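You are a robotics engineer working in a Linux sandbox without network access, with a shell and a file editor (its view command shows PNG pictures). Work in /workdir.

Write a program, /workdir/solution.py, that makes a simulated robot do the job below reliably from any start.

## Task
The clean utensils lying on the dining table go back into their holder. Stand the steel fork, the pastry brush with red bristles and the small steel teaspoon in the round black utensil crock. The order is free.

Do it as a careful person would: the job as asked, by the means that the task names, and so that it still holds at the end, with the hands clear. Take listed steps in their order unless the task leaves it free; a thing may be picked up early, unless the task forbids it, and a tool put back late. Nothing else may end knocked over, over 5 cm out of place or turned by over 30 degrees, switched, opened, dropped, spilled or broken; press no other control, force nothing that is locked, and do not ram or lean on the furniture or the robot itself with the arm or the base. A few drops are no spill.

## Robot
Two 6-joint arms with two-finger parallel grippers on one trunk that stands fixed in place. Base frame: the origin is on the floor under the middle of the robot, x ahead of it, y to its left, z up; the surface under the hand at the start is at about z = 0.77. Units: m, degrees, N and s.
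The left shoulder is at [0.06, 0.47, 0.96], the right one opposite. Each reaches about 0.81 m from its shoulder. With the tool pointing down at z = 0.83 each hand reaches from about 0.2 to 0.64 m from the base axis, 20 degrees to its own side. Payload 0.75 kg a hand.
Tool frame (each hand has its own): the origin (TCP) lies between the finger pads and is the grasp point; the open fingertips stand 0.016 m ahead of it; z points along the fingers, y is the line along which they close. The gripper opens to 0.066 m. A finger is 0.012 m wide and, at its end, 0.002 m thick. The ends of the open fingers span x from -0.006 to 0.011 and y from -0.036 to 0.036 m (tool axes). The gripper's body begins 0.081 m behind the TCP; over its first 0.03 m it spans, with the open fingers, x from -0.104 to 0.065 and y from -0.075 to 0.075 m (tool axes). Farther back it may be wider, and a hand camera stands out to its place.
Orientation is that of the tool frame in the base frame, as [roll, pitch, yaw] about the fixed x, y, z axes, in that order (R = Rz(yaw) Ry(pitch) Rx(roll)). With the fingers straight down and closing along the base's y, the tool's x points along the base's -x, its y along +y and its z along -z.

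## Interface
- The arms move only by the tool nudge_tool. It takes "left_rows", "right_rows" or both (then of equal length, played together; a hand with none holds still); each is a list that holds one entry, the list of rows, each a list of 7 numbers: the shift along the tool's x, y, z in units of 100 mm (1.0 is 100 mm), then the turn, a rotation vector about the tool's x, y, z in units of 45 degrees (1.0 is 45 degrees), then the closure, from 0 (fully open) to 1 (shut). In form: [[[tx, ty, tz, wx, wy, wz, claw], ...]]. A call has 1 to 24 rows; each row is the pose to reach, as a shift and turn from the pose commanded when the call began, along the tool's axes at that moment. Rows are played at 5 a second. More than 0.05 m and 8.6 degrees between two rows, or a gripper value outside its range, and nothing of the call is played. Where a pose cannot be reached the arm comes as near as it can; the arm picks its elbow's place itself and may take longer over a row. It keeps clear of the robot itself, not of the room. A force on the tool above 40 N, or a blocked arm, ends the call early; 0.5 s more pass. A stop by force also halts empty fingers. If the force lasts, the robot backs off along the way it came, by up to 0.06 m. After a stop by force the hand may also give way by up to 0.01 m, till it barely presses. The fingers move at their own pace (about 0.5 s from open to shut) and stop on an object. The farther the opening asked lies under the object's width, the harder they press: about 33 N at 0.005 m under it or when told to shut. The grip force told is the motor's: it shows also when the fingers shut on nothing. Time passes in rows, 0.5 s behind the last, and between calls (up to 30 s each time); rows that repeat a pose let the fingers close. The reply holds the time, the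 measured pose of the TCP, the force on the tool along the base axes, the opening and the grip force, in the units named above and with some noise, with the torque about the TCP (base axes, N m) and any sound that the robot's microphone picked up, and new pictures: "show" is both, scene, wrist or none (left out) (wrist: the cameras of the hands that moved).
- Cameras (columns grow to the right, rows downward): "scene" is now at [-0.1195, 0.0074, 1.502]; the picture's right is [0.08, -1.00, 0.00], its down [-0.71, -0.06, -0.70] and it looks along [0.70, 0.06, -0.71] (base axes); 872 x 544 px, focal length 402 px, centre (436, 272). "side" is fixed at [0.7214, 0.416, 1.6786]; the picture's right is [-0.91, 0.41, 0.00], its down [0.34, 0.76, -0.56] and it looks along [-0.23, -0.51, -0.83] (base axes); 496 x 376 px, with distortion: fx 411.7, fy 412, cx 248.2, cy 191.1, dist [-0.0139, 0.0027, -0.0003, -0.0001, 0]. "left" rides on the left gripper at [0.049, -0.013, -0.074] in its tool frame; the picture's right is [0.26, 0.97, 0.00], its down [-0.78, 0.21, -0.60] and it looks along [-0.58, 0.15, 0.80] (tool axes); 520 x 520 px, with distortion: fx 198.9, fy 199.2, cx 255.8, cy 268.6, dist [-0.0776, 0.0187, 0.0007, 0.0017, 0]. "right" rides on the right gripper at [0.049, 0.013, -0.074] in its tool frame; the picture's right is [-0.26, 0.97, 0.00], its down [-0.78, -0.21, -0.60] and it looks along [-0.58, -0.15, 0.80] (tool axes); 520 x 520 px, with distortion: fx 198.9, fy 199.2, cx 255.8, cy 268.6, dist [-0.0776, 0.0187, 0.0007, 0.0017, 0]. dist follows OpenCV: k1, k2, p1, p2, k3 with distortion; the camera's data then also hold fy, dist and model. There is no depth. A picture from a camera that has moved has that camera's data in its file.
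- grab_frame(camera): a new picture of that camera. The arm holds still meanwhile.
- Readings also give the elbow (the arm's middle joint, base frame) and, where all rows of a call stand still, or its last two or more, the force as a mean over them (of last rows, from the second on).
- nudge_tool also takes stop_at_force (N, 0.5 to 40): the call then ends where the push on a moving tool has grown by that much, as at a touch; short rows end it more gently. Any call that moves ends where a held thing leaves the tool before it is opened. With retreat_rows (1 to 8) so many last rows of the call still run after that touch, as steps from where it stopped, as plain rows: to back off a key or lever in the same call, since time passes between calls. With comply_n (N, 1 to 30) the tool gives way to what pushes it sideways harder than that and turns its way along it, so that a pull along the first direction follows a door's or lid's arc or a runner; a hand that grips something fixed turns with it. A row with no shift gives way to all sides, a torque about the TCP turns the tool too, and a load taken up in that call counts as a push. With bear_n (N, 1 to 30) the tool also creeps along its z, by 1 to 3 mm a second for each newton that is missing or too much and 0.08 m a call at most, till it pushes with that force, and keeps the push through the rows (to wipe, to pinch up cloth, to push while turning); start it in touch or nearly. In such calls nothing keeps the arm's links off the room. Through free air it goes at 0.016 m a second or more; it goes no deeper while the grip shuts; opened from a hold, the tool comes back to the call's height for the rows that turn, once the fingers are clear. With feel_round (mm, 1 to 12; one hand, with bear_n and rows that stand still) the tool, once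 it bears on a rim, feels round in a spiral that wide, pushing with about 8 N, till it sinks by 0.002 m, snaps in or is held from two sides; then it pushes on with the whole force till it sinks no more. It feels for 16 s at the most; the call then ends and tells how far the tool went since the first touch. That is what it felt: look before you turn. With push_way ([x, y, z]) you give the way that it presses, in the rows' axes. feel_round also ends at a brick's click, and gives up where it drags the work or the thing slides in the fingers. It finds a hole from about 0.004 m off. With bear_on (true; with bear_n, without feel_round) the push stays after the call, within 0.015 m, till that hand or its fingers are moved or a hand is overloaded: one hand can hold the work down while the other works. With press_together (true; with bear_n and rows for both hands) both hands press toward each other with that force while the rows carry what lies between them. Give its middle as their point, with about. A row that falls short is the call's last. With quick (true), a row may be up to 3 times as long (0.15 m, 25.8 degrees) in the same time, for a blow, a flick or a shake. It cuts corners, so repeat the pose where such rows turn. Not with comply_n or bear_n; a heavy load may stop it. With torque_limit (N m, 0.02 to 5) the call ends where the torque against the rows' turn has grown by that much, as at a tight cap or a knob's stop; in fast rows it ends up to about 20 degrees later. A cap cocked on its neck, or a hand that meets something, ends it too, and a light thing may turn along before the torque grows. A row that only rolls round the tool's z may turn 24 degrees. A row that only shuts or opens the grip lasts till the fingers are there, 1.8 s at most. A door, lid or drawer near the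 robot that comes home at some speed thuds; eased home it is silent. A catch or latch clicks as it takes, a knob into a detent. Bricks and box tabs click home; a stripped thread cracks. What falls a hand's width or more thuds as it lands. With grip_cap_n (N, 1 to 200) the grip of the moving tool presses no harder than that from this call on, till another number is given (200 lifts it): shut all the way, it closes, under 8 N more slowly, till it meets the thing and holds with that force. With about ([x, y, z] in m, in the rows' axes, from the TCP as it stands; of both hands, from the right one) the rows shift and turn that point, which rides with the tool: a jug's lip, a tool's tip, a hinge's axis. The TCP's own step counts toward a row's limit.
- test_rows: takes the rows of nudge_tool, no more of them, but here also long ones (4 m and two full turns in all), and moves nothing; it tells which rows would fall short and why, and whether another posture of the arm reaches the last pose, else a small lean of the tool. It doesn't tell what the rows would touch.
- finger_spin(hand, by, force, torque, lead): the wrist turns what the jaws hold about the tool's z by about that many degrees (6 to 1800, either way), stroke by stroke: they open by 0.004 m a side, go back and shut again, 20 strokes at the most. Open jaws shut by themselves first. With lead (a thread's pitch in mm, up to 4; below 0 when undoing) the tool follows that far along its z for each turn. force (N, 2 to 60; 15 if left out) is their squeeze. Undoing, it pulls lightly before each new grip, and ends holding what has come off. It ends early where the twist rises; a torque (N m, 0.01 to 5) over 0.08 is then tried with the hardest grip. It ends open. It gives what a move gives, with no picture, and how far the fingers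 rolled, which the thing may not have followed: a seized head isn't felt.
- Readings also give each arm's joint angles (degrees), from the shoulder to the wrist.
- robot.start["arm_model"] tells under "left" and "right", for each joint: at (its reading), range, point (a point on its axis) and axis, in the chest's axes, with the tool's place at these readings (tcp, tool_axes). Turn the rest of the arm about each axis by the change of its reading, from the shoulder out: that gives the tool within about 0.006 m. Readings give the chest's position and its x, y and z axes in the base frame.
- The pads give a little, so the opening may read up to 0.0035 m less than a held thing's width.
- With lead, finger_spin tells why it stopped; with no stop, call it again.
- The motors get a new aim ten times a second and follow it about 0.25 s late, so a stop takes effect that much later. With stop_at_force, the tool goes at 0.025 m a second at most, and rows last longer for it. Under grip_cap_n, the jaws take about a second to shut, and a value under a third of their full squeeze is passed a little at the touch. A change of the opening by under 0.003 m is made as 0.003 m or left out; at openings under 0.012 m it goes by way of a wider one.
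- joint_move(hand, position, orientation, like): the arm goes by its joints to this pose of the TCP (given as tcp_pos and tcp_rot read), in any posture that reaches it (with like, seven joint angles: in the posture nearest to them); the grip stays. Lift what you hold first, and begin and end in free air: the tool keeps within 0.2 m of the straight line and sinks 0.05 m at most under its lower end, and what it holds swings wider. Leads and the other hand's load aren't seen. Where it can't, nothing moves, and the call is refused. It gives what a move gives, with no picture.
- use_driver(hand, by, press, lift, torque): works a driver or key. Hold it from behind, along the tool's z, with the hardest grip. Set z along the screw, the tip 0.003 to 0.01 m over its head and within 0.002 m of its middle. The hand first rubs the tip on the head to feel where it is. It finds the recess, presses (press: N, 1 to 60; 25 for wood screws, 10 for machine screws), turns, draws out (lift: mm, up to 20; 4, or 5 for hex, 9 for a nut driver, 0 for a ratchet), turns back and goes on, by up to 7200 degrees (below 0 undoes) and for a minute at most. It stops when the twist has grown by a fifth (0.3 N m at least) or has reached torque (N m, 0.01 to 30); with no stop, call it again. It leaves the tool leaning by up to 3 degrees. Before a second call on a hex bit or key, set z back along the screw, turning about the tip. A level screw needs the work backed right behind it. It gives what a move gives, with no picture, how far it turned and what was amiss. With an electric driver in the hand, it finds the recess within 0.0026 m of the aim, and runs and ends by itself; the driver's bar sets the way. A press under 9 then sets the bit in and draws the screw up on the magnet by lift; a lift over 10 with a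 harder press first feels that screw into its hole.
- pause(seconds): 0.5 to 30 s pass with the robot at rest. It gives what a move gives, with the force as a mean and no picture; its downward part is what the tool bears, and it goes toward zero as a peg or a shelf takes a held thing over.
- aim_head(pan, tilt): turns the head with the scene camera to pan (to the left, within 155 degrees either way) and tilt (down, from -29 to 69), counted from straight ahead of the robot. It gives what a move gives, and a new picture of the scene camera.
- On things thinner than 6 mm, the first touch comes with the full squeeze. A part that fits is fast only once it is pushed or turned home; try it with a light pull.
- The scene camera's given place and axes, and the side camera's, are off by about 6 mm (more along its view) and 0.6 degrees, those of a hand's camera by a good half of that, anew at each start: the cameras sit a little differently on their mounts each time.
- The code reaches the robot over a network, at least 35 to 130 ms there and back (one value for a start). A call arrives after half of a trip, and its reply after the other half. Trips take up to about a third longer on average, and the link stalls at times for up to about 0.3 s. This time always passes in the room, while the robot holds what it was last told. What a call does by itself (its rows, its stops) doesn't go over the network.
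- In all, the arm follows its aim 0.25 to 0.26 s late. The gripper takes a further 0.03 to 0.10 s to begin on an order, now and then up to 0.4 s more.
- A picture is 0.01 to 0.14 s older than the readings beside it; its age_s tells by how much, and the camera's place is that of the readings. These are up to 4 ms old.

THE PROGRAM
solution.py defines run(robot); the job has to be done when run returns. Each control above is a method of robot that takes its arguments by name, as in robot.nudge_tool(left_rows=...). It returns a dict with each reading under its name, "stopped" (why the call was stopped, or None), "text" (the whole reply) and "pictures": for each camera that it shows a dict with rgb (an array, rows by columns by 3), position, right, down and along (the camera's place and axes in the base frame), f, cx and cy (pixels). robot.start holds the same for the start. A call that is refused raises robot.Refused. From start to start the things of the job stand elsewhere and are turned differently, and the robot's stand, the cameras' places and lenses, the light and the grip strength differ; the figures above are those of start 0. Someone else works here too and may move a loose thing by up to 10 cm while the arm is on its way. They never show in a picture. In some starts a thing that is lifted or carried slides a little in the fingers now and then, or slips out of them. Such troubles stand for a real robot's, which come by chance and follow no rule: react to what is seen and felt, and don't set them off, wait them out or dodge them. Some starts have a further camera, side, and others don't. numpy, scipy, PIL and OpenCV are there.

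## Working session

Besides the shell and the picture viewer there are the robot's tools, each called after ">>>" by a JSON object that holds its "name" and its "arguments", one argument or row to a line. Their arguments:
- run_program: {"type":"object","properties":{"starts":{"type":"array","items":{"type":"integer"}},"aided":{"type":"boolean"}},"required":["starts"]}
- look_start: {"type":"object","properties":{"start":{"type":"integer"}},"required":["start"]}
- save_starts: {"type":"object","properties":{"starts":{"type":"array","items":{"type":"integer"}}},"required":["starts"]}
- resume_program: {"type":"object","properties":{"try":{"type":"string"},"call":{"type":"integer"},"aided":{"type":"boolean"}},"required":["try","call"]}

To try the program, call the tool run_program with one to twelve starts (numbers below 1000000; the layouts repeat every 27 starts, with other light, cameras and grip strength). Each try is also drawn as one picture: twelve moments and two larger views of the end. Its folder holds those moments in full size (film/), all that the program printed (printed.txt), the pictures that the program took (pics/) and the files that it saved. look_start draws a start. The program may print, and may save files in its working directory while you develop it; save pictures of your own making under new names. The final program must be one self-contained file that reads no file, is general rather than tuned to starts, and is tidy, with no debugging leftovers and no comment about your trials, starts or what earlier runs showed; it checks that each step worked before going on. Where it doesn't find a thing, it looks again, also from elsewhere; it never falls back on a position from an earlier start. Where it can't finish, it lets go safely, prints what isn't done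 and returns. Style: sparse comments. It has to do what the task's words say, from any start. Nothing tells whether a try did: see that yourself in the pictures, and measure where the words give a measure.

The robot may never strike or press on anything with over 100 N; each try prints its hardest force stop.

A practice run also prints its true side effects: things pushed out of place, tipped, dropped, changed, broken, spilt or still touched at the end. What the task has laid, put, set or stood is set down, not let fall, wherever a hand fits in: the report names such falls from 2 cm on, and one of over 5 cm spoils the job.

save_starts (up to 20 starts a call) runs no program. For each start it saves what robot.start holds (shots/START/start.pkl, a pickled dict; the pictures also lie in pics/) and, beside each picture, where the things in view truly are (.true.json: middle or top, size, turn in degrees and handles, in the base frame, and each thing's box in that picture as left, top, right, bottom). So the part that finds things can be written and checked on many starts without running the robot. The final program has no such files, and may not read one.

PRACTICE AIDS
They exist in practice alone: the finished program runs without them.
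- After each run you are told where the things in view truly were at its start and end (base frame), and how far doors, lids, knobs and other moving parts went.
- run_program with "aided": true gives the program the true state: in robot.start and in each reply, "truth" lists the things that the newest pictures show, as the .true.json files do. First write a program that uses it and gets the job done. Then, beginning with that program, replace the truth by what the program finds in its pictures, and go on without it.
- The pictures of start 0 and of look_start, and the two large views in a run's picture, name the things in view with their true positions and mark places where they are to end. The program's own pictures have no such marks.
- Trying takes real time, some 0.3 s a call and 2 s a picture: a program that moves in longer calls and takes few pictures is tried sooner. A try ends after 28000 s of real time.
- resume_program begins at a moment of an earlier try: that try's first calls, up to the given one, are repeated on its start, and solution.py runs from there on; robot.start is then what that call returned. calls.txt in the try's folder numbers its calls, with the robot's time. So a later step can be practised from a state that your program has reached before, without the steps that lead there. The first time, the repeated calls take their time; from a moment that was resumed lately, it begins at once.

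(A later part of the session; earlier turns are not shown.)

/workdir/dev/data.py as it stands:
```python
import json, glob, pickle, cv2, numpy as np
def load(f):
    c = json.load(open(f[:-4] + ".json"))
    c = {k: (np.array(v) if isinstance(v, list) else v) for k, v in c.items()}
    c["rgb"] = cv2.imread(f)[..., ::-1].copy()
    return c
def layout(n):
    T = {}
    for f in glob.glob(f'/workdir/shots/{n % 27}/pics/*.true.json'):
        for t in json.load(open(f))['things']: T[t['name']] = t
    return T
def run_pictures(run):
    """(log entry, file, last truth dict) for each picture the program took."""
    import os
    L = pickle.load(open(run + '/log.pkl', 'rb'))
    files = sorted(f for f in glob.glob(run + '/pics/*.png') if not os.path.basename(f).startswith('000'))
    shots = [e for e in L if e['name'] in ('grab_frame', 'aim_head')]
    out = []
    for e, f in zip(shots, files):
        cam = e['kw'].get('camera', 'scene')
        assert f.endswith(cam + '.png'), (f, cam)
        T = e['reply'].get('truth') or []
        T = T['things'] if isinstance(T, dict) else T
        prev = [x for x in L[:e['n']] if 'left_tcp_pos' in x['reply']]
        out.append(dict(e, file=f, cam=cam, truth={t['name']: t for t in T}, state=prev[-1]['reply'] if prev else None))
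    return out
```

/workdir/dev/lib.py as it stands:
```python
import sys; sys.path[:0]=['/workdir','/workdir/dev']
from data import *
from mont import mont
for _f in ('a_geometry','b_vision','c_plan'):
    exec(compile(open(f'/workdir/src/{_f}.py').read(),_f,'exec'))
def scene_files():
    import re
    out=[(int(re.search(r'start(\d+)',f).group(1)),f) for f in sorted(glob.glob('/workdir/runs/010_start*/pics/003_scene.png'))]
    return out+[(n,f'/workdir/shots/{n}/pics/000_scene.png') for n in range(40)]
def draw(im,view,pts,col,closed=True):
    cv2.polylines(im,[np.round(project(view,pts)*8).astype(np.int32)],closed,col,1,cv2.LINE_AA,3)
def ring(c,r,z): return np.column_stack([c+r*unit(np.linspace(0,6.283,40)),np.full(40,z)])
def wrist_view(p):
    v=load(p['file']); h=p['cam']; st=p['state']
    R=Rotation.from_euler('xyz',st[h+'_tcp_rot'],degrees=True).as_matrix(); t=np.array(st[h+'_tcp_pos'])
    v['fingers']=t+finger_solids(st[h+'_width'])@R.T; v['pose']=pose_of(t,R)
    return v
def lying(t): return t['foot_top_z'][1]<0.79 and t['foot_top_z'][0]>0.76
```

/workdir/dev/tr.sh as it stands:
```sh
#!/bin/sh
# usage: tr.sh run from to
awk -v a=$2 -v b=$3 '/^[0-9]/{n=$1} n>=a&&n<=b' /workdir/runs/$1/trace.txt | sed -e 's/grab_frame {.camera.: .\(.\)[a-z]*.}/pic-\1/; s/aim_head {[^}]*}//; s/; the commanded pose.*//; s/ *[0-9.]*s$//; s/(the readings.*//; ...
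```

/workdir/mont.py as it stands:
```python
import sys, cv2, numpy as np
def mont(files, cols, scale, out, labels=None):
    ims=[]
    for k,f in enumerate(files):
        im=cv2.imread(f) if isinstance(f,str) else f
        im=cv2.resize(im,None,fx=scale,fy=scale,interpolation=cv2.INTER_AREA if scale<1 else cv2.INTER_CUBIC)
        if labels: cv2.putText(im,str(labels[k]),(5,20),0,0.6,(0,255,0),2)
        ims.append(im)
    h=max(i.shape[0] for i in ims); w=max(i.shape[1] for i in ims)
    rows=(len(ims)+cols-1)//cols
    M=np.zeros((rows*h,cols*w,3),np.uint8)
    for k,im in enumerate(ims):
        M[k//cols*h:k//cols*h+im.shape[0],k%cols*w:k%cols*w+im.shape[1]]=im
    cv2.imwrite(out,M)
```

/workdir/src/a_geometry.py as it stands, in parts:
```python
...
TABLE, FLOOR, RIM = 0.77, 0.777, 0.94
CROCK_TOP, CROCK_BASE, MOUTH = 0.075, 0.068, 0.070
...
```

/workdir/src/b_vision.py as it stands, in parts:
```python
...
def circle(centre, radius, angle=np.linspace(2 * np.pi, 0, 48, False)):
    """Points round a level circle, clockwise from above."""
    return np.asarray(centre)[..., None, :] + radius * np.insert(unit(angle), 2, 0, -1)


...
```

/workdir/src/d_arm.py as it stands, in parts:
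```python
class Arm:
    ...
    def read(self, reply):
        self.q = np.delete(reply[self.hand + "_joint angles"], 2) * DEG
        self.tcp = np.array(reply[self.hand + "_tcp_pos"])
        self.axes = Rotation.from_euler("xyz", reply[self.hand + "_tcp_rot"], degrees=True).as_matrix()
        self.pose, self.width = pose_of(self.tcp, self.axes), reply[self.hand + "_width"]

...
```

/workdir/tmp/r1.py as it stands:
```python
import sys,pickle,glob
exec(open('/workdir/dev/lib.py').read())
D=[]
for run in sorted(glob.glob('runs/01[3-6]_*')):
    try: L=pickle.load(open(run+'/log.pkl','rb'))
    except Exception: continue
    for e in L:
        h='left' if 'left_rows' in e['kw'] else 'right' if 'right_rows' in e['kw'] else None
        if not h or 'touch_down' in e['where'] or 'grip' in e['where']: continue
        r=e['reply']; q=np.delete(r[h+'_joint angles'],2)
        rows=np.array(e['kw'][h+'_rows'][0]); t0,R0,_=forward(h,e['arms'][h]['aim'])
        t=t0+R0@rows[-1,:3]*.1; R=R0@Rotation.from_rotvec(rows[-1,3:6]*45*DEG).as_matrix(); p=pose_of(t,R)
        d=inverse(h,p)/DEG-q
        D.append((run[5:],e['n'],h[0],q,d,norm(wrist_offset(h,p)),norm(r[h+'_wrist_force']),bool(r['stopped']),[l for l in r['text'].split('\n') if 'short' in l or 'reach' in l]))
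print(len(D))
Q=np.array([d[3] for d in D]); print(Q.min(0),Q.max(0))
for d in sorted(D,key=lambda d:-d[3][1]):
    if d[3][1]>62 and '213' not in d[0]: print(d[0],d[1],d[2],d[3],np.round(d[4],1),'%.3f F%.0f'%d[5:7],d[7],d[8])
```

```bash
cd /workdir; cat >> tmp/r1.py <<'E'
print('BINS')
R=np.array([d[5] for d in D]); S=np.array([d[7] for d in D]); F=np.array([d[6] for d in D]); E=np.array([d[3][2] for d in D]); W=np.array([d[3][4] for d in D])
for a,b in zip([0,.5,.55,.57,.58,.585,.59,.593,.596],[.5,.55,.57,.58,.585,.59,.593,.596,.7]):
    k=(R>=a)&(R<b); print(a,b,k.sum(),'stops',S[k].sum(),'F90 %.0f max %.0f'%(np.percentile(F[k],90),F[k].max()))
import collections
print(collections.Counter(d[0] for d in D if d[7]))
E
python3 tmp/r1.py | sed -n '/BINS/,$p'; dev/tr.sh 016_start208 0 130 | grep -v "touch_down [lr].*g[0-9]*$" | cut -c1-190
```

```text
BINS
0 0.5 480 stops 9 F90 17 max 37
0.5 0.55 393 stops 13 F90 24 max 35
0.55 0.57 438 stops 7 F90 28 max 34
0.57 0.58 178 stops 1 F90 31 max 37
0.58 0.585 78 stops 9 F90 33 max 38
0.585 0.59 81 stops 8 F90 34 max 40
0.59 0.593 87 stops 6 F90 34 max 40
0.593 0.596 63 stops 2 F90 36 max 37
0.596 0.7 220 stops 41 F90 35 max 39
Counter({'016_start213': 31, '016_start208': 16, '013_start108': 10, '013_start113': 6, '016_start201': 6, '013_start120': 5, '015_start164': 5, '013_start114': 3, '014_start136': 3, '013_start112': 2, '015_start186': 2, '016_start206': 2, '013_start125': 1, '013_start132': 1, '014_start138': 1, '014_start145': 1, '016_start207': 1})

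1 clear_hands>rest_at r t2 r0 [0.2736 -0.4483 1.1162] h0 t-1.2 l-0.0 F16 w0.0660 g0
2 clear_hands>rest_at l t4 r0 [0.2744 0.4506 1.1162] h0 t-0.8 l0.0 F13 w0.0660 g0
3 survey te [0.67, 0.317, 0.772] y-2 z[0.77, 0.775]
# survey [ 0.5695 -0.278 ] {te(0.673 0.328 y-1 s0.61) fo(0.458 -0.017 y121 s0.59) pa(0.578 0.134 y168 s0.59)} 0.7271
# plan 4.8960 l c0.0 [0.6556 0.3280 0.7735 h-1 t15] te in45.0 b75 right None
4 advance>relay>pick>sight>travel l t14 r19 [0.6549 0.3279 0.8639] h-1 t14.8 l-0.1 F27 w0.0660 g0 miss [-0.7 -0.1 0.4] 
5 advance>relay>pick>sight>look pic-l te [0.67, 0.317, 0.772] y-2 z[0.77, 0.775]
# sight (0.667 0.307 y-3 s0.59)
# refit l c0.0 [0.6489 0.3077 0.7735 h-3 t15] te in45.0 b75
6 advance>relay>pick>move l t17 r8 [0.6484 0.3098 0.8046] h-3 t15.2 l0.3 F8 w0.0360 g0 miss [-0.6 2.1 1.1] 
7 advance>relay>pick>look_closely>look pic-l te [0.67, 0.317, 0.772] y-2 z[0.77, 0.775]
# closely (0.668 0.310 y-2 s0.58)
# refit l c0.0 [0.6500 0.3111 0.7735 h-2 t15] te in45.0 b75
8 advance>relay>pick>settle>move l t19 r3 [0.6485 0.3111 0.7913] h-2 t14.7 l0.2 F23 w0.0360 g0 miss [-1.5 -0. -0.2] 
9 advance>relay>pick>touch_down>move l t20 r5 [0.6498 0.3105 0.7771] h-2 t15.2 l-0.1 F7 w0.0360 g0 miss [-0.2 -0.6 0.6] 
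13 advance>relay>pick>look_closely>look pic-l te [0.67, 0.317, 0.772] y-2 z[0.77, 0.775]
# closely (0.669 0.312 y-2 s0.54)
# touch -0.0010 -0.0018 0.0012
14 advance>relay>pick>grip l t25 r3 [0.6491 0.3074 0.7744] h-2 t15.2 l-0.3 F6 w0.0107 g32
15 advance>relay>pick>move l t27 r8 [0.6495 0.3081 0.8122] h-2 t15.2 l-0.3 F10 w0.0107 g33 miss [ 0.4 0.7 -2.2] 
16 advance>relay>lay_down>travel l t31 r15 [0.5280 0.2260 0.8102] h35 t14.7 l-0.2 F19 w0.0107 g33
17 advance>relay>lay_down>travel l t35 r15 [0.4002 0.1407 0.8117] h75 t14.8 l-0.2 F10 w0.0107 g33 miss [-0.4 -1.4 -1.8] 
18 advance>relay>lay_down>touch_down>move l t37 r8 [0.3995 0.1398 0.7790] h75 t14.5 l-0.3 F7 w0.0107 g33 miss [-1.1 -2.4 2.6] 
22 advance>relay>lay_down>let_go>grip l t42 r3 [0.4023 0.1388 0.7758] h75 t14.5 l-1.2 F8 w0.0350 g0
23 advance>relay>lay_down>move l t44 r8 [0.4018 0.1379 0.8469] h75 t14.5 l-1.2 F9 w0.0357 g0 miss [-0.5 -0.9 1.1] 
24 clear_hands>travel l t48 r19 [0.2682 0.4485 1.1201] h-0 t-0.1 l-0.1 F8 w0.0357 g0 miss [-1.8 -1.5 0.1] 
25 clear_hands>rest_at l t49 r0 [0.2688 0.4493 1.1196] h-0 t-0.2 l-0.0 F4 w0.0357 g0
26 survey te [0.409, 0.16, 0.772] y75 z[0.77, 0.775]
# survey [ 0.5695 -0.278 ] {te(0.410 0.168 y72 s0.59) fo(0.459 -0.018 y121 s0.59) pa(0.578 0.134 y168 s0.58)} 0.7286
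# plan 1.8091 r c1.8 [0.3951 0.1228 0.7751 h72 t35] te in14.0 b55 None None
27 advance>stand>pick>sight>travel r t57 r13 [0.3338 -0.1660 0.9923] h36 t16.6 l-0.1 F15 w0.0660 g0
28 advance>stand>pick>sight>travel r t61 r13 [0.3944 0.1206 0.8634] h72 t34.7 l0.1 F29 w0.0660 g0 miss [-0.7 -2.2 -1.7] 
29 advance>stand>pick>sight>look pic-r te [0.409, 0.16, 0.772] y75 z[0.77, 0.775]
# sight (0.408 0.161 y73 s0.47)
# refit r c1.8 [0.3936 0.1155 0.7751 h73 t35] te in14.0 b55
30 advance>stand>pick>move r t64 r7 [0.3943 0.1135 0.8059] h73 t35.0 l0.1 F6 w0.0360 g0 miss [ 0.6 -2. 0.9] 
31 advance>stand>pick>look_closely>look pic-r te [0.415, 0.221, 0.773] y75 z[0.77, 0.775]
# closely (0.404 0.162 y67 s0.15)
32 clear_hands>grip r t65 r3 [0.3939 0.1130 0.8034] h73 t34.8 l0.1 F6 w0.0360 g0
33 clear_hands>move r t67 r7 [0.3943 0.1111 0.8485] h73 t34.5 l0.2 F9 w0.0360 g0 miss [ 0.4 -2. -4.9] 
34 clear_hands>travel r t70 r13 [0.3340 -0.1648 0.9841] h37 t17.7 l-0.1 F16 w0.0360 g0
35 clear_hands>travel r t74 r13 [0.2712 -0.4474 1.1214] h0 t0.4 l0.4 F10 w0.0360 g0 miss [1.2 2.6 1.4] 
36 clear_hands>rest_at r t74 r0 [0.2706 -0.4492 1.1207] h0 t0.2 l0.0 F7 w0.0360 g0
37 survey te [0.417, 0.239, 0.772] y75 z[0.77, 0.775]
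# survey [ 0.5685 -0.278 ] {te(0.418 0.248 y73 s0.57) fo(0.458 -0.017 y121 s0.59) pa(0.578 0.134 y168 s0.59)} 0.7266
# plan 4.3550 l c0.0 [0.4133 0.2319 0.7739 h-107 t-20] te in45.0 b-70 right None
38 advance>relay>pick>sight>travel l t85 r24 [0.4144 0.2310 0.8638] h-107 t-19.7 l0.1 F14 w0.0657 g0 miss [ 1.2 -0.9 -0.1] 
39 advance>relay>pick>sight>look pic-l te [0.417, 0.239, 0.772] y75 z[0.77, 0.775]
# sight (0.402 0.239 y75 s0.56)
# refit l c0.0 [0.3976 0.2223 0.7739 h-105 t-20] te in45.0 b-70
40 advance>relay>pick>move l t89 r8 [0.3978 0.2216 0.8063] h-105 t-19.8 l0.1 F7 w0.0357 g0 miss [ 0.1 -0.8 2.4] 
41 advance>relay>pick>look_closely>look pic-l te [0.417, 0.239, 0.772] y75 z[0.77, 0.775]
# closely (0.405 0.240 y75 s0.54)
# refit l c0.0 [0.4003 0.2232 0.7739 h-105 t-20] te in45.0 b-70
42 advance>relay>pick>settle>move l t90 r3 [0.3999 0.2252 0.7913] h-104 t-20.0 l0.1 F5 w0.0357 g0 miss [-0.3 2.1 -0.6] 
43 advance>relay>pick>touch_down>move l t92 r4 [0.3980 0.2266 0.7769] h-105 t-20.2 l-0.5 F8 w0.0357 g0 miss [-2.2 3.4 -0.1] 
47 advance>relay>pick>look_closely>look pic-l te [0.417, 0.239, 0.772] y75 z[0.77, 0.775]
# closely (0.406 0.239 y76 s0.41)
# touch 0.0033 0.0050 -0.0014
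48 advance>relay>pick>grip l t96 r3 [0.3961 0.2274 0.7723] h-105 t-20.5 l-1.1 F7 w0.0107 g33
49 advance>relay>pick>move l t98 r7 [0.3937 0.2288 0.8103] h-105 t-20.7 l-1.6 F10 w0.0107 g33 miss [-2.4 1.4 -2. ] 
50 advance>relay>lay_down>travel l t101 r7 [0.3998 0.1833 0.8134] h-120 t-20.2 l-0.4 F15 w0.0107 g33 miss [-1.7 0.7 -0.6] 
51 advance>relay>lay_down>touch_down>move l t103 r9 [0.4003 0.1817 0.7778] h-120 t-20.0 l-0.2 F5 w0.0107 g33 miss [-1.2 -0.9 0.9] 
55 advance>relay>lay_down>let_go>grip l t108 r3 [0.4011 0.1810 0.7730] h-120 t-20.2 l0.1 F4 w0.0354 g0
56 advance>relay>lay_down>move l t110 r8 [0.3990 0.1823 0.8412] h-120 t-20.2 l-0.2 F9 w0.0357 g0 miss [-2.1 1.3 -1.8] 
57 clear_hands>travel l t113 r14 [0.3359 0.3172 0.9814] h-60 t-10.2 l0.2 F15 w0.0357 g0
58 clear_hands>travel l t117 r14 [0.2696 0.4498 1.1195] h0 t-0.1 l0.1 F9 w0.0357 g0 miss [-0.4 -0.2 -0.5] 
59 clear_hands>rest_at l t117 r0 [0.2694 0.4498 1.1196] h0 t-0.1 l0.2 F3 w0.0357 g0
60 survey te [0.414, 0.196, 0.772] y59 z[0.77, 0.775]
# survey [ 0.5695 -0.278 ] {te(0.414 0.206 y57 s0.59) fo(0.458 -0.017 y121 s0.59) pa(0.577 0.134 y168 s0.58)} 0.7264
# plan 2.5985 r c2.6 [0.3885 0.1651 0.7751 h57 t35] te in14.0 b55 None None
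61 advance>stand>pick>sight>travel r t127 r14 [0.3312 -0.1347 0.9884] h30 t18.1 l0.1 F16 w0.0660 g0
62 advance>stand>pick>sight>travel r t131 r14 [0.3882 0.1621 0.8653] h57 t34.7 l-0.1 F37 w0.0660 g0 miss [ 0.3 -1.8 0.2] 
63 advance>stand>pick>sight>look pic-r te [0.414, 0.196, 0.772] y59 z[0.77, 0.775]
# sight (0.411 0.196 y58 s0.47)
# refit r c2.2 [0.3853 0.1556 0.7751 h58 t35] te in14.0 b55
64 advance>stand>pick>move r t133 r12 [0.3871 0.1608 0.8599] h58 t34.7 l-0.2 F38 w0.0360 g0 stopped in row 5 (right hand): the force on the tool passed its limit at 40 N 
65 advance>stand>pick>move r t135 r20 [0.3873 0.1619 0.8638] h58 t35.3 l0.0 F37 w0.0360 g0 stopped in row 8 (right hand): the force on the tool passed its limit at 40 N 
66 advance>stand>pick>move r t138 r17 [0.3876 0.1608 0.8612] h58 t35.5 l0.0 F32 w0.0360 g0 stopped in row 9 (right hand): the force on the tool passed its limit at 40 N 
67 advance>stand>pick>move r t140 r18 [0.3883 0.1599 0.8590] h58 t35.5 l0.0 F31 w0.0360 g0 stopped in row 10 (right hand): the force on the tool passed its limit at 40 N 
68 clear_hands>travel r t141 r14 [0.3890 0.1557 0.8614] h57 t35.7 l-0.1 F37 w0.0360 g0 stopped in row 4 (right hand): the force on the tool passed its limit at 40 N 
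69 clear_hands>travel r t143 r23 [0.3883 0.1503 0.8621] h57 t35.5 l0.2 F34 w0.0360 g0 stopped in row 6 (right hand): the force on the tool passed its limit at 40 N 
70 clear_hands>travel r t145 r19 [0.3882 0.1460 0.8644] h57 t35.1 l0.1 F35 w0.0360 g0 stopped in row 7 (right hand): the force on the tool passed its limit at 40 N 
71 clear_hands>travel r t150 r21 [0.3755 0.0787 0.9044] h50 t31.7 l0.4 F28 w0.0360 g0
72 clear_hands>travel r t154 r21 [0.3553 -0.0287 0.9501] h40 t25.7 l0.8 F21 w0.0360 g0
73 clear_hands>travel r t159 r21 [0.3334 -0.1361 0.9957] h29 t19.4 l1.1 F18 w0.0360 g0
74 clear_hands>travel r t164 r21 [0.3121 -0.2429 1.0386] h20 t13.1 l1.2 F17 w0.0360 g0
75 clear_hands>travel r t169 r21 [0.2910 -0.3496 1.0798] h10 t6.7 l1.3 F10 w0.0360 g0
76 clear_hands>travel r t174 r21 [0.2682 -0.4519 1.1186] h0 t0.7 l1.2 F13 w0.0360 g0 miss [-1.8 -1.9 -1.4] 
77 clear_hands>rest_at r t174 r0 [0.2676 -0.4501 1.1168] h-0 t-0.3 l0.2 F15 w0.0360 g0
78 survey te [0.414, 0.196, 0.772] y59 z[0.77, 0.775]
# survey [ 0.5695 -0.278 ] {te(0.414 0.205 y57 s0.58) fo(0.458 -0.017 y121 s0.59) pa(0.577 0.134 y168 s0.59)} 0.7241
# plan 4.0881 r c4.1 [0.3884 0.1649 0.7751 h57 t35] te in14.0 b55 None None
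79 advance>stand>pick>sight>travel r t182 r14 [0.3291 -0.1333 0.9849] h30 t17.9 l0.3 F16 w0.0660 g0
80 advance>stand>pick>sight>travel r t186 r14 [0.3870 0.1630 0.8619] h57 t34.5 l-0.4 F38 w0.0660 g0 miss [-0.9 -0.9 -3.2] 
81 advance>stand>pick>sight>look pic-r te [0.414, 0.196, 0.772] y59 z[0.77, 0.775]
# sight (0.411 0.196 y58 s0.46)
# refit r c3.7 [0.3855 0.1557 0.7751 h58 t35] te in14.0 b55
82 advance>stand>pick>move r t188 r11 [0.3850 0.1613 0.8555] h58 t34.5 l-0.4 F36 w0.0360 g0 stopped in row 5 (right hand): the force on the tool passed its limit at 40 N 
83 advance>stand>pick>move r t190 r18 [0.3836 0.1605 0.8492] h58 t34.3 l-0.4 F33 w0.0360 g0 stopped in row 7 (right hand): the force on the tool passed its limit at 40 N 
84 advance>stand>pick>move r t192 r14 [0.3828 0.1590 0.8425] h58 t34.1 l-0.5 F23 w0.0360 g0 stopped in row 7 (right hand): the force on the tool passed its limit at 40 N 
85 advance>stand>pick>move r t195 r21 [0.3819 0.1603 0.8460] h58 t35.0 l-0.3 F33 w0.0360 g0 stopped in row 13 (right hand): the force on the tool passed its limit at 40 N 
86 clear_hands>travel r t196 r14 [0.3804 0.1559 0.8495] h58 t35.1 l-0.2 F35 w0.0360 g0 stopped in row 4 (right hand): the force on the tool passed its limit at 40 N 
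87 clear_hands>travel r t201 r22 [0.3296 -0.1286 0.9820] h31 t19.3 l1.0 F19 w0.0360 g0
88 clear_hands>travel r t206 r22 [0.2699 -0.4518 1.1151] h1 t0.1 l1.6 F9 w0.0360 g0 miss [-0.1 -1.8 -4.9] 
89 clear_hands>rest_at r t207 r0 [0.2680 -0.4500 1.1167] h0 t-0.3 l0.2 F16 w0.0360 g0
90 survey te [0.414, 0.196, 0.772] y59 z[0.77, 0.775]
# survey [ 0.5685 -0.278 ] {te(0.414 0.205 y57 s0.58) fo(0.458 -0.017 y121 s0.59) pa(0.578 0.134 y168 s0.58)} 0.7281
# plan 4.5591 l c0.0 [0.4051 0.1911 0.7739 h-123 t-20] te in45.0 b-70 right None
91 advance>relay>pick>sight>travel l t215 r14 [0.3361 0.3222 0.9955] h-60 t-9.9 l0.2 F12 w0.0657 g0
92 advance>relay>pick>sight>travel l t218 r14 [0.4051 0.1901 0.8682] h-122 t-19.9 l0.3 F11 w0.0657 g0 miss [ 0. -1. 4.3] 
93 advance>relay>pick>sight>look pic-l te [0.414, 0.196, 0.772] y59 z[0.77, 0.775]
# sight (0.399 0.199 y59 s0.57)
# refit l c0.0 [0.3900 0.1841 0.7739 h-121 t-20] te in45.0 b-70
94 advance>relay>pick>move l t221 r8 [0.3899 0.1836 0.8053] h-121 t-19.9 l0.4 F7 w0.0357 g0 miss [-0.1 -0.5 1.4] 
95 advance>relay>pick>look_closely>look pic-l te [0.414, 0.196, 0.772] y59 z[0.77, 0.775]
# closely (0.402 0.200 y59 s0.55)
# refit l c0.0 [0.3931 0.1853 0.7739 h-121 t-20] te in45.0 b-70
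96 advance>relay>pick>settle>move l t223 r3 [0.3938 0.1865 0.7914] h-120 t-20.1 l-0.2 F14 w0.0357 g0 miss [ 0.7 1.2 -0.6] 
97 advance>relay>pick>touch_down>move l t224 r5 [0.3945 0.1851 0.7785] h-121 t-20.1 l0.2 F6 w0.0357 g0 miss [ 1.4 -0.2 1.5] 
102 advance>relay>pick>look_closely>look pic-l te [0.414, 0.196, 0.772] y59 z[0.77, 0.775]
# closely (0.403 0.199 y60 s0.50)
# touch -0.0001 0.0011 -0.0011
103 advance>relay>pick>grip l t230 r3 [0.3925 0.1865 0.7726] h-121 t-20.9 l-0.1 F7 w0.0107 g33
104 advance>relay>pick>move l t232 r7 [0.3918 0.1883 0.8114] h-121 t-21.0 l-0.5 F10 w0.0107 g33 miss [-0.7 1.9 -1.2] 
105 advance>relay>lay_down>travel l t234 r4 [0.3824 0.1637 0.8150] h-120 t-20.3 l-0.0 F17 w0.0107 g33 miss [0.9 1.1 1. ] 
106 advance>relay>lay_down>touch_down>move l t237 r9 [0.3802 0.1620 0.7769] h-120 t-20.1 l0.1 F5 w0.0107 g33 miss [-1.3 -0.6 -0.1] 
110 advance>relay>lay_down>let_go>grip l t242 r3 [0.3816 0.1610 0.7735] h-120 t-20.3 l0.7 F4 w0.0356 g0
111 advance>relay>lay_down>move l t244 r8 [0.3809 0.1604 0.8430] h-120 t-20.5 l0.6 F9 w0.0357 g0 miss [-0.7 -0.6 -0.5] 
112 clear_hands>travel l t248 r14 [0.3248 0.3032 0.9820] h-60 t-9.9 l0.4 F14 w0.0357 g0
113 clear_hands>travel l t251 r14 [0.2684 0.4488 1.1191] h-0 t-0.1 l-0.1 F9 w0.0357 g0 miss [-1.6 -1.2 -0.9] 
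114 clear_hands>rest_at l t252 r0 [0.2689 0.4495 1.1191] h-0 t-0.1 l-0.1 F5 w0.0357 g0
115 survey te [0.395, 0.177, 0.772] y59 z[0.77, 0.775]
# survey [ 0.5695 -0.278 ] {te(0.395 0.187 y57 s0.58) fo(0.458 -0.017 y121 s0.59) pa(0.578 0.134 y168 s0.58)} 0.7293
# plan 3.8756 r c3.9 [0.3695 0.1464 0.7751 h-129 t-35] te in14.0 b-55 None None
116 advance>stand>pick>sight>travel r t263 r17 [0.3013 -0.2531 1.0357] h76 t-11.1 l-0.3 F15 w0.0660 g0
117 advance>stand>pick>sight>travel r t267 r17 [0.3347 -0.0511 0.9516] h153 t-23.1 l-0.6 F23 w0.0660 g0
118 advance>stand>pick>sight>travel r t271 r17 [0.3638 0.1480 0.8686] h-129 t-35.3 l-0.2 F30 w0.0660 g0 miss [-5.7 1.7 3.5] 
119 advance>stand>pick>sight>look pic-r te [0.395, 0.177, 0.772] y59 z[0.77, 0.775]
# sight (0.395 0.175 y57 s0.59)
# refit r c3.7 [0.3691 0.1347 0.7751 h-129 t-35] te in14.0 b-55
120 advance>stand>pick>move r t275 r11 [0.3673 0.1351 0.8028] h-129 t-34.7 l0.0 F9 w0.0360 g0 miss [-1.9 0.4 -2.3] 
121 advance>stand>pick>look_closely>look pic-r te [0.395, 0.177, 0.772] y59 z[0.77, 0.775]
# closely (0.400 0.174 y57 s0.53)
# refit r c3.7 [0.3735 0.1339 0.7751 h-129 t-35] te in14.0 b-55
122 advance>stand>pick>settle>move r t276 r3 [0.3737 0.1372 0.7957] h-129 t-35.4 l-0.2 F30 w0.0360 g0 miss [0.2 3.3 2.6] 
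123 advance>stand>pick>settle>move r t278 r4 [0.3742 0.1367 0.7961] h-129 t-35.3 l-0.2 F19 w0.0360 g0 miss [0.7 2.8 3. ] 
124 advance>stand>pick>touch_down>move r t280 r9 [0.3731 0.1317 0.7776] h-129 t-34.8 l0.1 F7 w0.0360 g0 miss [-0.5 -2.3 -0.5] 
128 advance>stand>pick>look_closely>look pic-r te [0.395, 0.177, 0.772] y59 z[0.77, 0.775]
# closely (0.402 0.174 y56 s0.48)
# touch -0.0019 0.0010 0.0011
129 advance>stand>pick>grip r t285 r3 [0.3715 0.1338 0.7758] h-129 t-35.2 l-0.2 F6 w0.0109 g33
130 advance>stand>pick>move r t287 r9 [0.3690 0.1320 0.8117] h-129 t-34.5 l-0.1 F10 w0.0108 g33 miss [-2.5 -1.8 -4.1] 
# release c1.2 [0.6085 -0.2429 0.9047 h42 t39] foot[15. 13.] head[48. 43.] te in12.1 b-55
```

```bash
cd /workdir; dev/tr.sh 016_start208 130 260 | grep -v "touch_down [lr].*g[0-9]*$" | grep -v "pick>\|clear_hands\|# closely\|# refit\|# sight" | cut -c1-200; python3 - <<'E'
import pickle
L=pickle.load(open('/workdir/runs/016_start208/log.pkl','rb'))
last=None
for e in L:
    for t in e['reply'].get('truth') or []:
        if t['name']=='utensil crock' and t['centre']!=last: last=t['centre']; print(e['n'],t['centre'],t['yaw'],t['tilt'])
E
```

```text
# release c1.2 [0.6085 -0.2429 0.9047 h42 t39] foot[15. 13.] head[48. 43.] te in12.1 b-55
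131 advance>stand>travel r t292 r22 [0.5154 0.0202 0.9504] h162 t-15.4 l-30.1 F9 w0.0108 g33
132 advance>stand>travel r t298 r22 [0.5861 -0.1457 1.1049] h78 t27.8 l-22.7 F8 w0.0108 g34
133 advance>stand>travel r t302 r22 [0.6027 -0.2482 1.0815] h42 t37.6 l0.2 F30 w0.0108 g33 miss [ 0.1 0. -6.9] 
134 advance>stand>crock_moved pic-s te [0.594, -0.258, 1.033] y-124 z[0.969, 1.096]
# crock [ 0.5695 -0.2785] 0.6974
135 advance>stand>move r t306 r13 [0.6044 -0.2459 0.9780] h42 t38.8 l-0.2 F8 w0.0108 g33 miss [-1.7 -0.8 -0.2] 
136 advance>stand>look pic-r te [0.596, -0.254, 0.929] y-121 z[0.865, 0.992]
# rim [ 0.5695 -0.2775 0.94 ]
# release c1.2 [0.6085 -0.2424 0.9047 h42 t39] foot[15. 13.] head[48. 43.] te in12.1 b-55
137 advance>stand>move r t308 r8 [0.6069 -0.2456 0.9293] h42 t38.7 l-0.1 F8 w0.0108 g33 miss [-0.8 -2.5 0.7] 
138 advance>stand>look pic-r te [0.597, -0.253, 0.88] y-122 z[0.817, 0.944]
# rim None
139 advance>stand>move r t310 r7 [0.6081 -0.2449 0.9054] h42 t38.7 l-0.1 F7 w0.0108 g33 miss [-0.4 -2.5 0.7] 
140 advance>stand>debug_look>look pic-r te [0.598, -0.252, 0.856] y-122 z[0.793, 0.92]
141 advance>stand>let_go>grip r t312 r3 [0.6077 -0.2438 0.9052] h42 t38.8 l0.2 F6 w0.0218 g0
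142 advance>stand>move r t315 r16 [0.6038 -0.2467 1.0346] h42 t38.9 l0.3 F11 w0.0218 g0 miss [-0.6 -0.6 1.3] 
145 survey te [0.603, -0.248, 0.838] y-111 z[0.774, 0.901]; fo [0.459, -0.025, 0.772] y121 z[0.77, 0.775]
# survey [ 0.569 -0.278] {fo(0.458 -0.017 y121 s0.59) pa(0.578 0.134 y168 s0.59)} 0.7168
# plan 1.6806 r c1.7 [0.4931 -0.0743 0.7739 h118 t20] fo in20.0 b70 None None
# touch -0.0012 -0.0015 0.0064
# release c1.0 [0.5512 -0.3329 0.9555 h-108 t-84] foot[ -5. -15.] head[-20. -62.] fo in18.8 b69
158 advance>stand>travel r t350 r20 [0.4644 -0.0978 1.0220] h107 t23.6 l5.0 F31 w0.0108 g33 stopped in row 16 (right hand): the force on the tool passed its limit at 40 N 
159 advance>stand>travel r t352 r21 [0.4636 -0.0982 1.0276] h105 t24.4 l5.6 F37 w0.0108 g33 stopped in row 6 (right hand): the force on the tool passed its limit at 40 N 
160 advance>stand>travel r t354 r22 [0.4628 -0.0991 1.0340] h103 t25.6 l6.8 F33 w0.0108 g34 stopped in row 8 (right hand): the force on the tool passed its limit at 40 N 
161 advance>stand>travel r t359 r23 [0.4677 -0.1100 1.0459] h91 t28.7 l14.0 F37 w0.0108 g33
162 advance>stand>travel r t365 r23 [0.4761 -0.1247 1.0527] h77 t29.5 l23.6 F24 w0.0108 g33
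163 advance>stand>travel r t370 r23 [0.4816 -0.1388 1.0597] h63 t27.0 l34.1 F26 w0.0108 g33
164 advance>stand>travel r t375 r23 [0.4878 -0.1551 1.0672] h47 t20.8 l43.7 F32 w0.0108 g34
165 advance>stand>travel r t380 r23 [0.4956 -0.1708 1.0763] h26 t8.8 l52.3 F11 w0.0108 g34
166 advance>stand>travel r t385 r23 [0.5048 -0.1889 1.0841] h-1 t-10.6 l57.2 F22 w0.0108 g32
167 advance>stand>travel r t390 r23 [0.5124 -0.2069 1.0945] h-31 t-33.8 l56.8 F26 w0.0108 g33
168 advance>stand>travel r t396 r23 [0.5211 -0.2276 1.1037] h-58 t-53.7 l50.3 F10 w0.0108 g32
169 advance>stand>travel r t401 r23 [0.5293 -0.2491 1.1134] h-76 t-66.7 l40.4 F13 w0.0108 g33
170 advance>stand>travel r t406 r23 [0.5370 -0.2722 1.1226] h-90 t-75.3 l28.0 F20 w0.0108 g33
171 advance>stand>travel r t411 r23 [0.5449 -0.2981 1.1297] h-100 t-80.9 l14.8 F20 w0.0108 g33
172 advance>stand>travel r t416 r23 [0.5508 -0.3260 1.1360] h-108 t-85.4 l0.3 F20 w0.0108 g34 miss [-2.3 0.8 5.3] 
173 advance>stand>crock_moved pic-s te [0.603, -0.248, 0.838] y-111 z[0.774, 0.901]; fo [0.551, -0.305, 1.072] y69 z[0.983, 1.161]
# crock [ 0.5695 -0.2785] 0.7150
174 advance>stand>move r t420 r13 [0.5522 -0.3286 1.0323] h-108 t-84.9 l1.3 F7 w0.0108 g33 miss [0.2 1.8 6.8] 
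175 advance>stand>look pic-r te [0.603, -0.248, 0.838] y-111 z[0.774, 0.901]; fo [0.55, -0.308, 0.969] y65 z[0.88, 1.058]
# rim None
176 advance>stand>crock_moved pic-s te [0.603, -0.248, 0.838] y-111 z[0.774, 0.901]; fo [0.55, -0.308, 0.969] y65 z[0.879, 1.058]
# crock [ 0.5695 -0.278 ] 0.7066
177 advance>stand>move r t422 r6 [0.5489 -0.3295 0.9813] h-107 t-84.5 l0.3 F5 w0.0108 g33 miss [-2.5 2.6 3. ] 
178 advance>stand>look pic-r te [0.603, -0.248, 0.838] y-111 z[0.774, 0.901]; fo [0.544, -0.308, 0.918] y72 z[0.829, 1.007]
# rim [ 0.5845 -0.285 0.9525]
# release c1.2 [0.5667 -0.3399 0.9555 h-108 t-84] foot[ -5. -15.] head[-20. -62.] fo in18.8 b69
179 advance>stand>settle>move r t424 r4 [0.5655 -0.3375 0.9881] h-108 t-84.8 l-0.2 F18 w0.0108 g33 miss [-1.4 1.6 1.9] 
180 advance>stand>move r t426 r9 [0.5676 -0.3401 0.9641] h-108 t-84.4 l-0.1 F5 w0.0108 g34 miss [ 0.9 -0.3 0.7] 
181 advance>stand>debug_look>look pic-r te [0.603, -0.248, 0.838] y-111 z[0.774, 0.901]; fo [0.563, -0.319, 0.901] y73 z[0.812, 0.99]
182 advance>stand>let_go>grip r t428 r3 [0.5682 -0.3403 0.9635] h-108 t-84.6 l-0.2 F5 w0.0218 g0
183 advance>stand>move r t431 r14 [0.5686 -0.3387 1.0846] h-108 t-84.6 l-0.3 F9 w0.0218 g0 miss [ 0.5 -3. -1.6] 
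187 survey te [0.603, -0.248, 0.838] y-111 z[0.774, 0.901]; pa [0.569, 0.127, 0.776] y168 z[0.77, 0.781]; fo [0.563, -0.331, 0.863] y83 z[0.774, 0.951]
# survey [ 0.5695 -0.278 ] {pa(0.578 0.134 y168 s0.59)} 0.7201
# plan 3.4635 l c0.2 [0.5937 0.1306 0.7739 h-11 t20] pa in90.0 b-110 right None
# touch -0.0090 0.0020 0.0025
199 advance>relay>lay_down>travel l t466 r15 [0.5307 0.0757 0.8118] h-52 t20.2 l-0.2 F27 w0.0160 g34
200 advance>relay>lay_down>travel l t469 r15 [0.4798 0.0373 0.8127] h-90 t19.9 l0.0 F8 w0.0160 g33 miss [-0.2 0.3 -1.2] 
201 advance>relay>lay_down>touch_down>move l t471 r8 [0.4800 0.0362 0.7815] h-90 t20.3 l0.5 F5 w0.0160 g33 miss [ 0. -0.8 4.5] 
205 advance>relay>lay_down>let_go>grip l t476 r3 [0.4815 0.0362 0.7801] h-90 t20.3 l0.6 F12 w0.0438 g0
206 advance>relay>lay_down>move l t479 r9 [0.4819 0.0369 0.8509] h-90 t20.3 l0.8 F8 w0.0439 g0 miss [0.4 0.7 0.8] 
209 survey te [0.603, -0.248, 0.838] y-111 z[0.774, 0.901]; pa [0.479, 0.054, 0.776] y89 z[0.77, 0.781]; fo [0.563, -0.331, 0.863] y83 z[0.774, 0.951]
# survey [ 0.5695 -0.278 ] {pa(0.479 0.058 y90 s0.58)} 0.7195
# plan 0.9233 r c0.9 [0.4789 -0.0065 0.7743 h-90 t-25] pa in35.0 b-65 None None
# touch 0.0009 0.0014 0.0045
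# release c0.7 [0.5838 -0.2142 0.9521 h54 t50] foot[-12. 28.] head[14. 63.] pa in35.9 b-65
222 advance>stand>travel r t514 r19 [0.4844 -0.1020 0.9436] h-43 t0.3 l-0.8 F8 w0.0159 g33
223 advance>stand>travel r t518 r19 [0.5394 -0.1406 1.0477] h-4 t20.9 l0.5 F13 w0.0159 g34 stopped in row 14 (right hand): the force on the tool passed its limit at 40 N 
224 advance>stand>travel r t522 r21 [0.5682 -0.1885 1.1402] h30 t38.2 l0.2 F31 w0.0159 g33
225 advance>stand>travel r t527 r21 [0.5862 -0.2266 1.1411] h54 t49.8 l0.5 F29 w0.0159 g33 miss [-2.3 -1.2 1.7] 
226 advance>stand>crock_moved pic-s te [0.603, -0.248, 0.838] y-111 z[0.774, 0.901]; pa [0.575, -0.238, 1.086] y-125 z[0.986, 1.186]; fo [0.563, -0.331, 0.863] y83 z[0.774, 0.951]
# crock [ 0.5695 -0.278 ] 0.6944
227 advance>stand>move r t530 r13 [0.5836 -0.2188 1.0348] h54 t50.3 l-0.7 F7 w0.0159 g32 miss [-2. -0.1 7.8] 
228 advance>stand>look pic-r te [0.603, -0.248, 0.838] y-111 z[0.774, 0.901]; pa [0.571, -0.231, 0.979] y-120 z[0.879, 1.08]; fo [0.563, -0.331, 0.863] y83 z[0.774, 0.951]
# rim [ 0.571 -0.2765 0.9385]
# release c0.7 [0.5853 -0.2127 0.9521 h54 t50] foot[-12. 28.] head[14. 63.] pa in35.9 b-65
229 advance>stand>move r t533 r7 [0.5853 -0.2161 0.9801] h54 t50.1 l-0.2 F8 w0.0159 g33 miss [-0.5 -2. 5.2] 
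230 advance>stand>look pic-r te [0.603, -0.248, 0.838] y-111 z[0.774, 0.901]; pa [0.571, -0.227, 0.925] y-121 z[0.825, 1.025]; fo [0.563, -0.331, 0.863] y83 z[0.774, 0.951]
# rim [ 0.5755 -0.2745 0.9385]
# release c0.7 [0.5898 -0.2107 0.9521 h54 t50] foot[-12. 28.] head[14. 63.] pa in35.9 b-65
231 advance>stand>settle>move r t534 r3 [0.5885 -0.2145 0.9754] h54 t49.6 l-0.0 F19 w0.0159 g33 miss [-1.8 -2.4 0.5] 
232 advance>stand>settle>move r t535 r2 [0.5891 -0.2125 0.9754] h54 t49.6 l0.1 F16 w0.0159 g33 miss [-1.3 -0.4 0.5] 
233 advance>stand>move r t538 r9 [0.5887 -0.2105 0.9526] h54 t49.8 l0.1 F9 w0.0159 g33 miss [-1.1 0.2 2. ] 
234 advance>stand>debug_look>look pic-r te [0.598, -0.243, 0.838] y-126 z[0.775, 0.902]; pa [0.574, -0.222, 0.898] y-122 z[0.798, 0.997]; fo [0.537, -0.311, 0.866] y66 z[0.777, 0.955]
235 advance>stand>let_go>grip r t539 r3 [0.5892 -0.2106 0.9522] h54 t49.8 l0.1 F7 w0.0267 g0
236 advance>stand>move r t543 r16 [0.5928 -0.2173 1.0811] h54 t49.5 l0.4 F10 w0.0269 g0 miss [-0.2 1.3 -0.5] 
239 survey te [0.597, -0.245, 0.838] y-128 z[0.774, 0.901]; pa [0.574, -0.225, 0.876] y-126 z[0.774, 0.978]; fo [0.535, -0.313, 0.863] y66 z[0.774, 0.951]
# survey [ 0.553 -0.263] {} 0.6268
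1 [0.57, -0.283, 0.855] 141.0 0
231 [0.567, -0.28, 0.855] 137.0 0
232 [0.568, -0.278, 0.855] 137.0 0
233 [0.556, -0.267, 0.857] 125.0 2
235 [0.556, -0.268, 0.856] 125.0 1
236 [0.555, -0.269, 0.855] 124.0 0
```

```bash
cd /workdir; cat tmp/c3.py
```

```text
exec(open('/workdir/dev/lib.py').read())
tiles=[]
for r in sorted(glob.glob('/workdir/runs/'+sys.argv[1]+'_*')):
    P=run_pictures(r)
    for i,p in enumerate(P):
        if 'rim' not in p.get('data',{}): continue
        sc=[q for q in P[:i] if 'survey' in q.get('data',{})][-1]['data']['survey'][0]
        v=wrist_view(p); im=v['rgb'].copy(); m=find_rim(v,sc)
        if len(sys.argv)>2 and m is not None and norm(m[:2]-sc)<0.02: continue
        draw(im,v,circle([*sc,RIM],CROCK_TOP),(255,255,0))
        if m is not None: draw(im,v,circle(m,CROCK_TOP),(0,255,0))
        im=cv2.resize(im,(300,300),interpolation=cv2.INTER_AREA); cv2.putText(im,r[-3:]+' %d'%p['n'],(3,15),0,0.5,(0,255,255)); tiles.append(im)
while len(tiles)%4: tiles.append(tiles[0]*0)
cv2.imwrite('tmp/m.png',np.vstack([np.hstack(tiles[i:i+4]) for i in range(0,len(tiles),4)])[...,::-1])
```

```bash
cd /workdir; cat > tmp/c4.py <<'E'
exec(open('/workdir/dev/lib.py').read())
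tiles=[]
for r in sys.argv[1:]:
    r,which=r.split(':'); P=run_pictures('runs/'+r)
    for i,p in enumerate(P):
        if 'rim' not in p.get('data',{}): continue
        rel=[q for q in pickle.load(open('runs/'+r+'/log.pkl','rb'))[:p['n']] if 'release' in q.get('data',{})][-1]['data']['release'][1]['name']
        if not rel.startswith(which): continue
        tr=np.array([q for q in P[:i] if 'utensil crock' in q['truth']][-1]['truth']['utensil crock']['centre'][:2])
        v=wrist_view(p); im=v['rgb'].copy(); m=p['data']['rim'][0]
        draw(im,v,circle([*tr,RIM],CROCK_TOP),(255,255,0))
        if m is not None: draw(im,v,circle(m,CROCK_TOP),(0,255,0))
        cv2.putText(im,r[-3:]+' %d %s'%(p['n'],'' if m is None else np.round((m-[*tr,RIM])*1000)),(3,15),0,0.6,(0,255,255),2); tiles.append(im)
while len(tiles)%3: tiles.append(tiles[0]*0)
cv2.imwrite('tmp/m.png',np.vstack([np.hstack(tiles[i:i+3]) for i in range(0,len(tiles),3)])[...,::-1])
E
python3 tmp/c4.py 016_start197:te 016_start213:te 016_start206:pa
```

```text
(no output)
```

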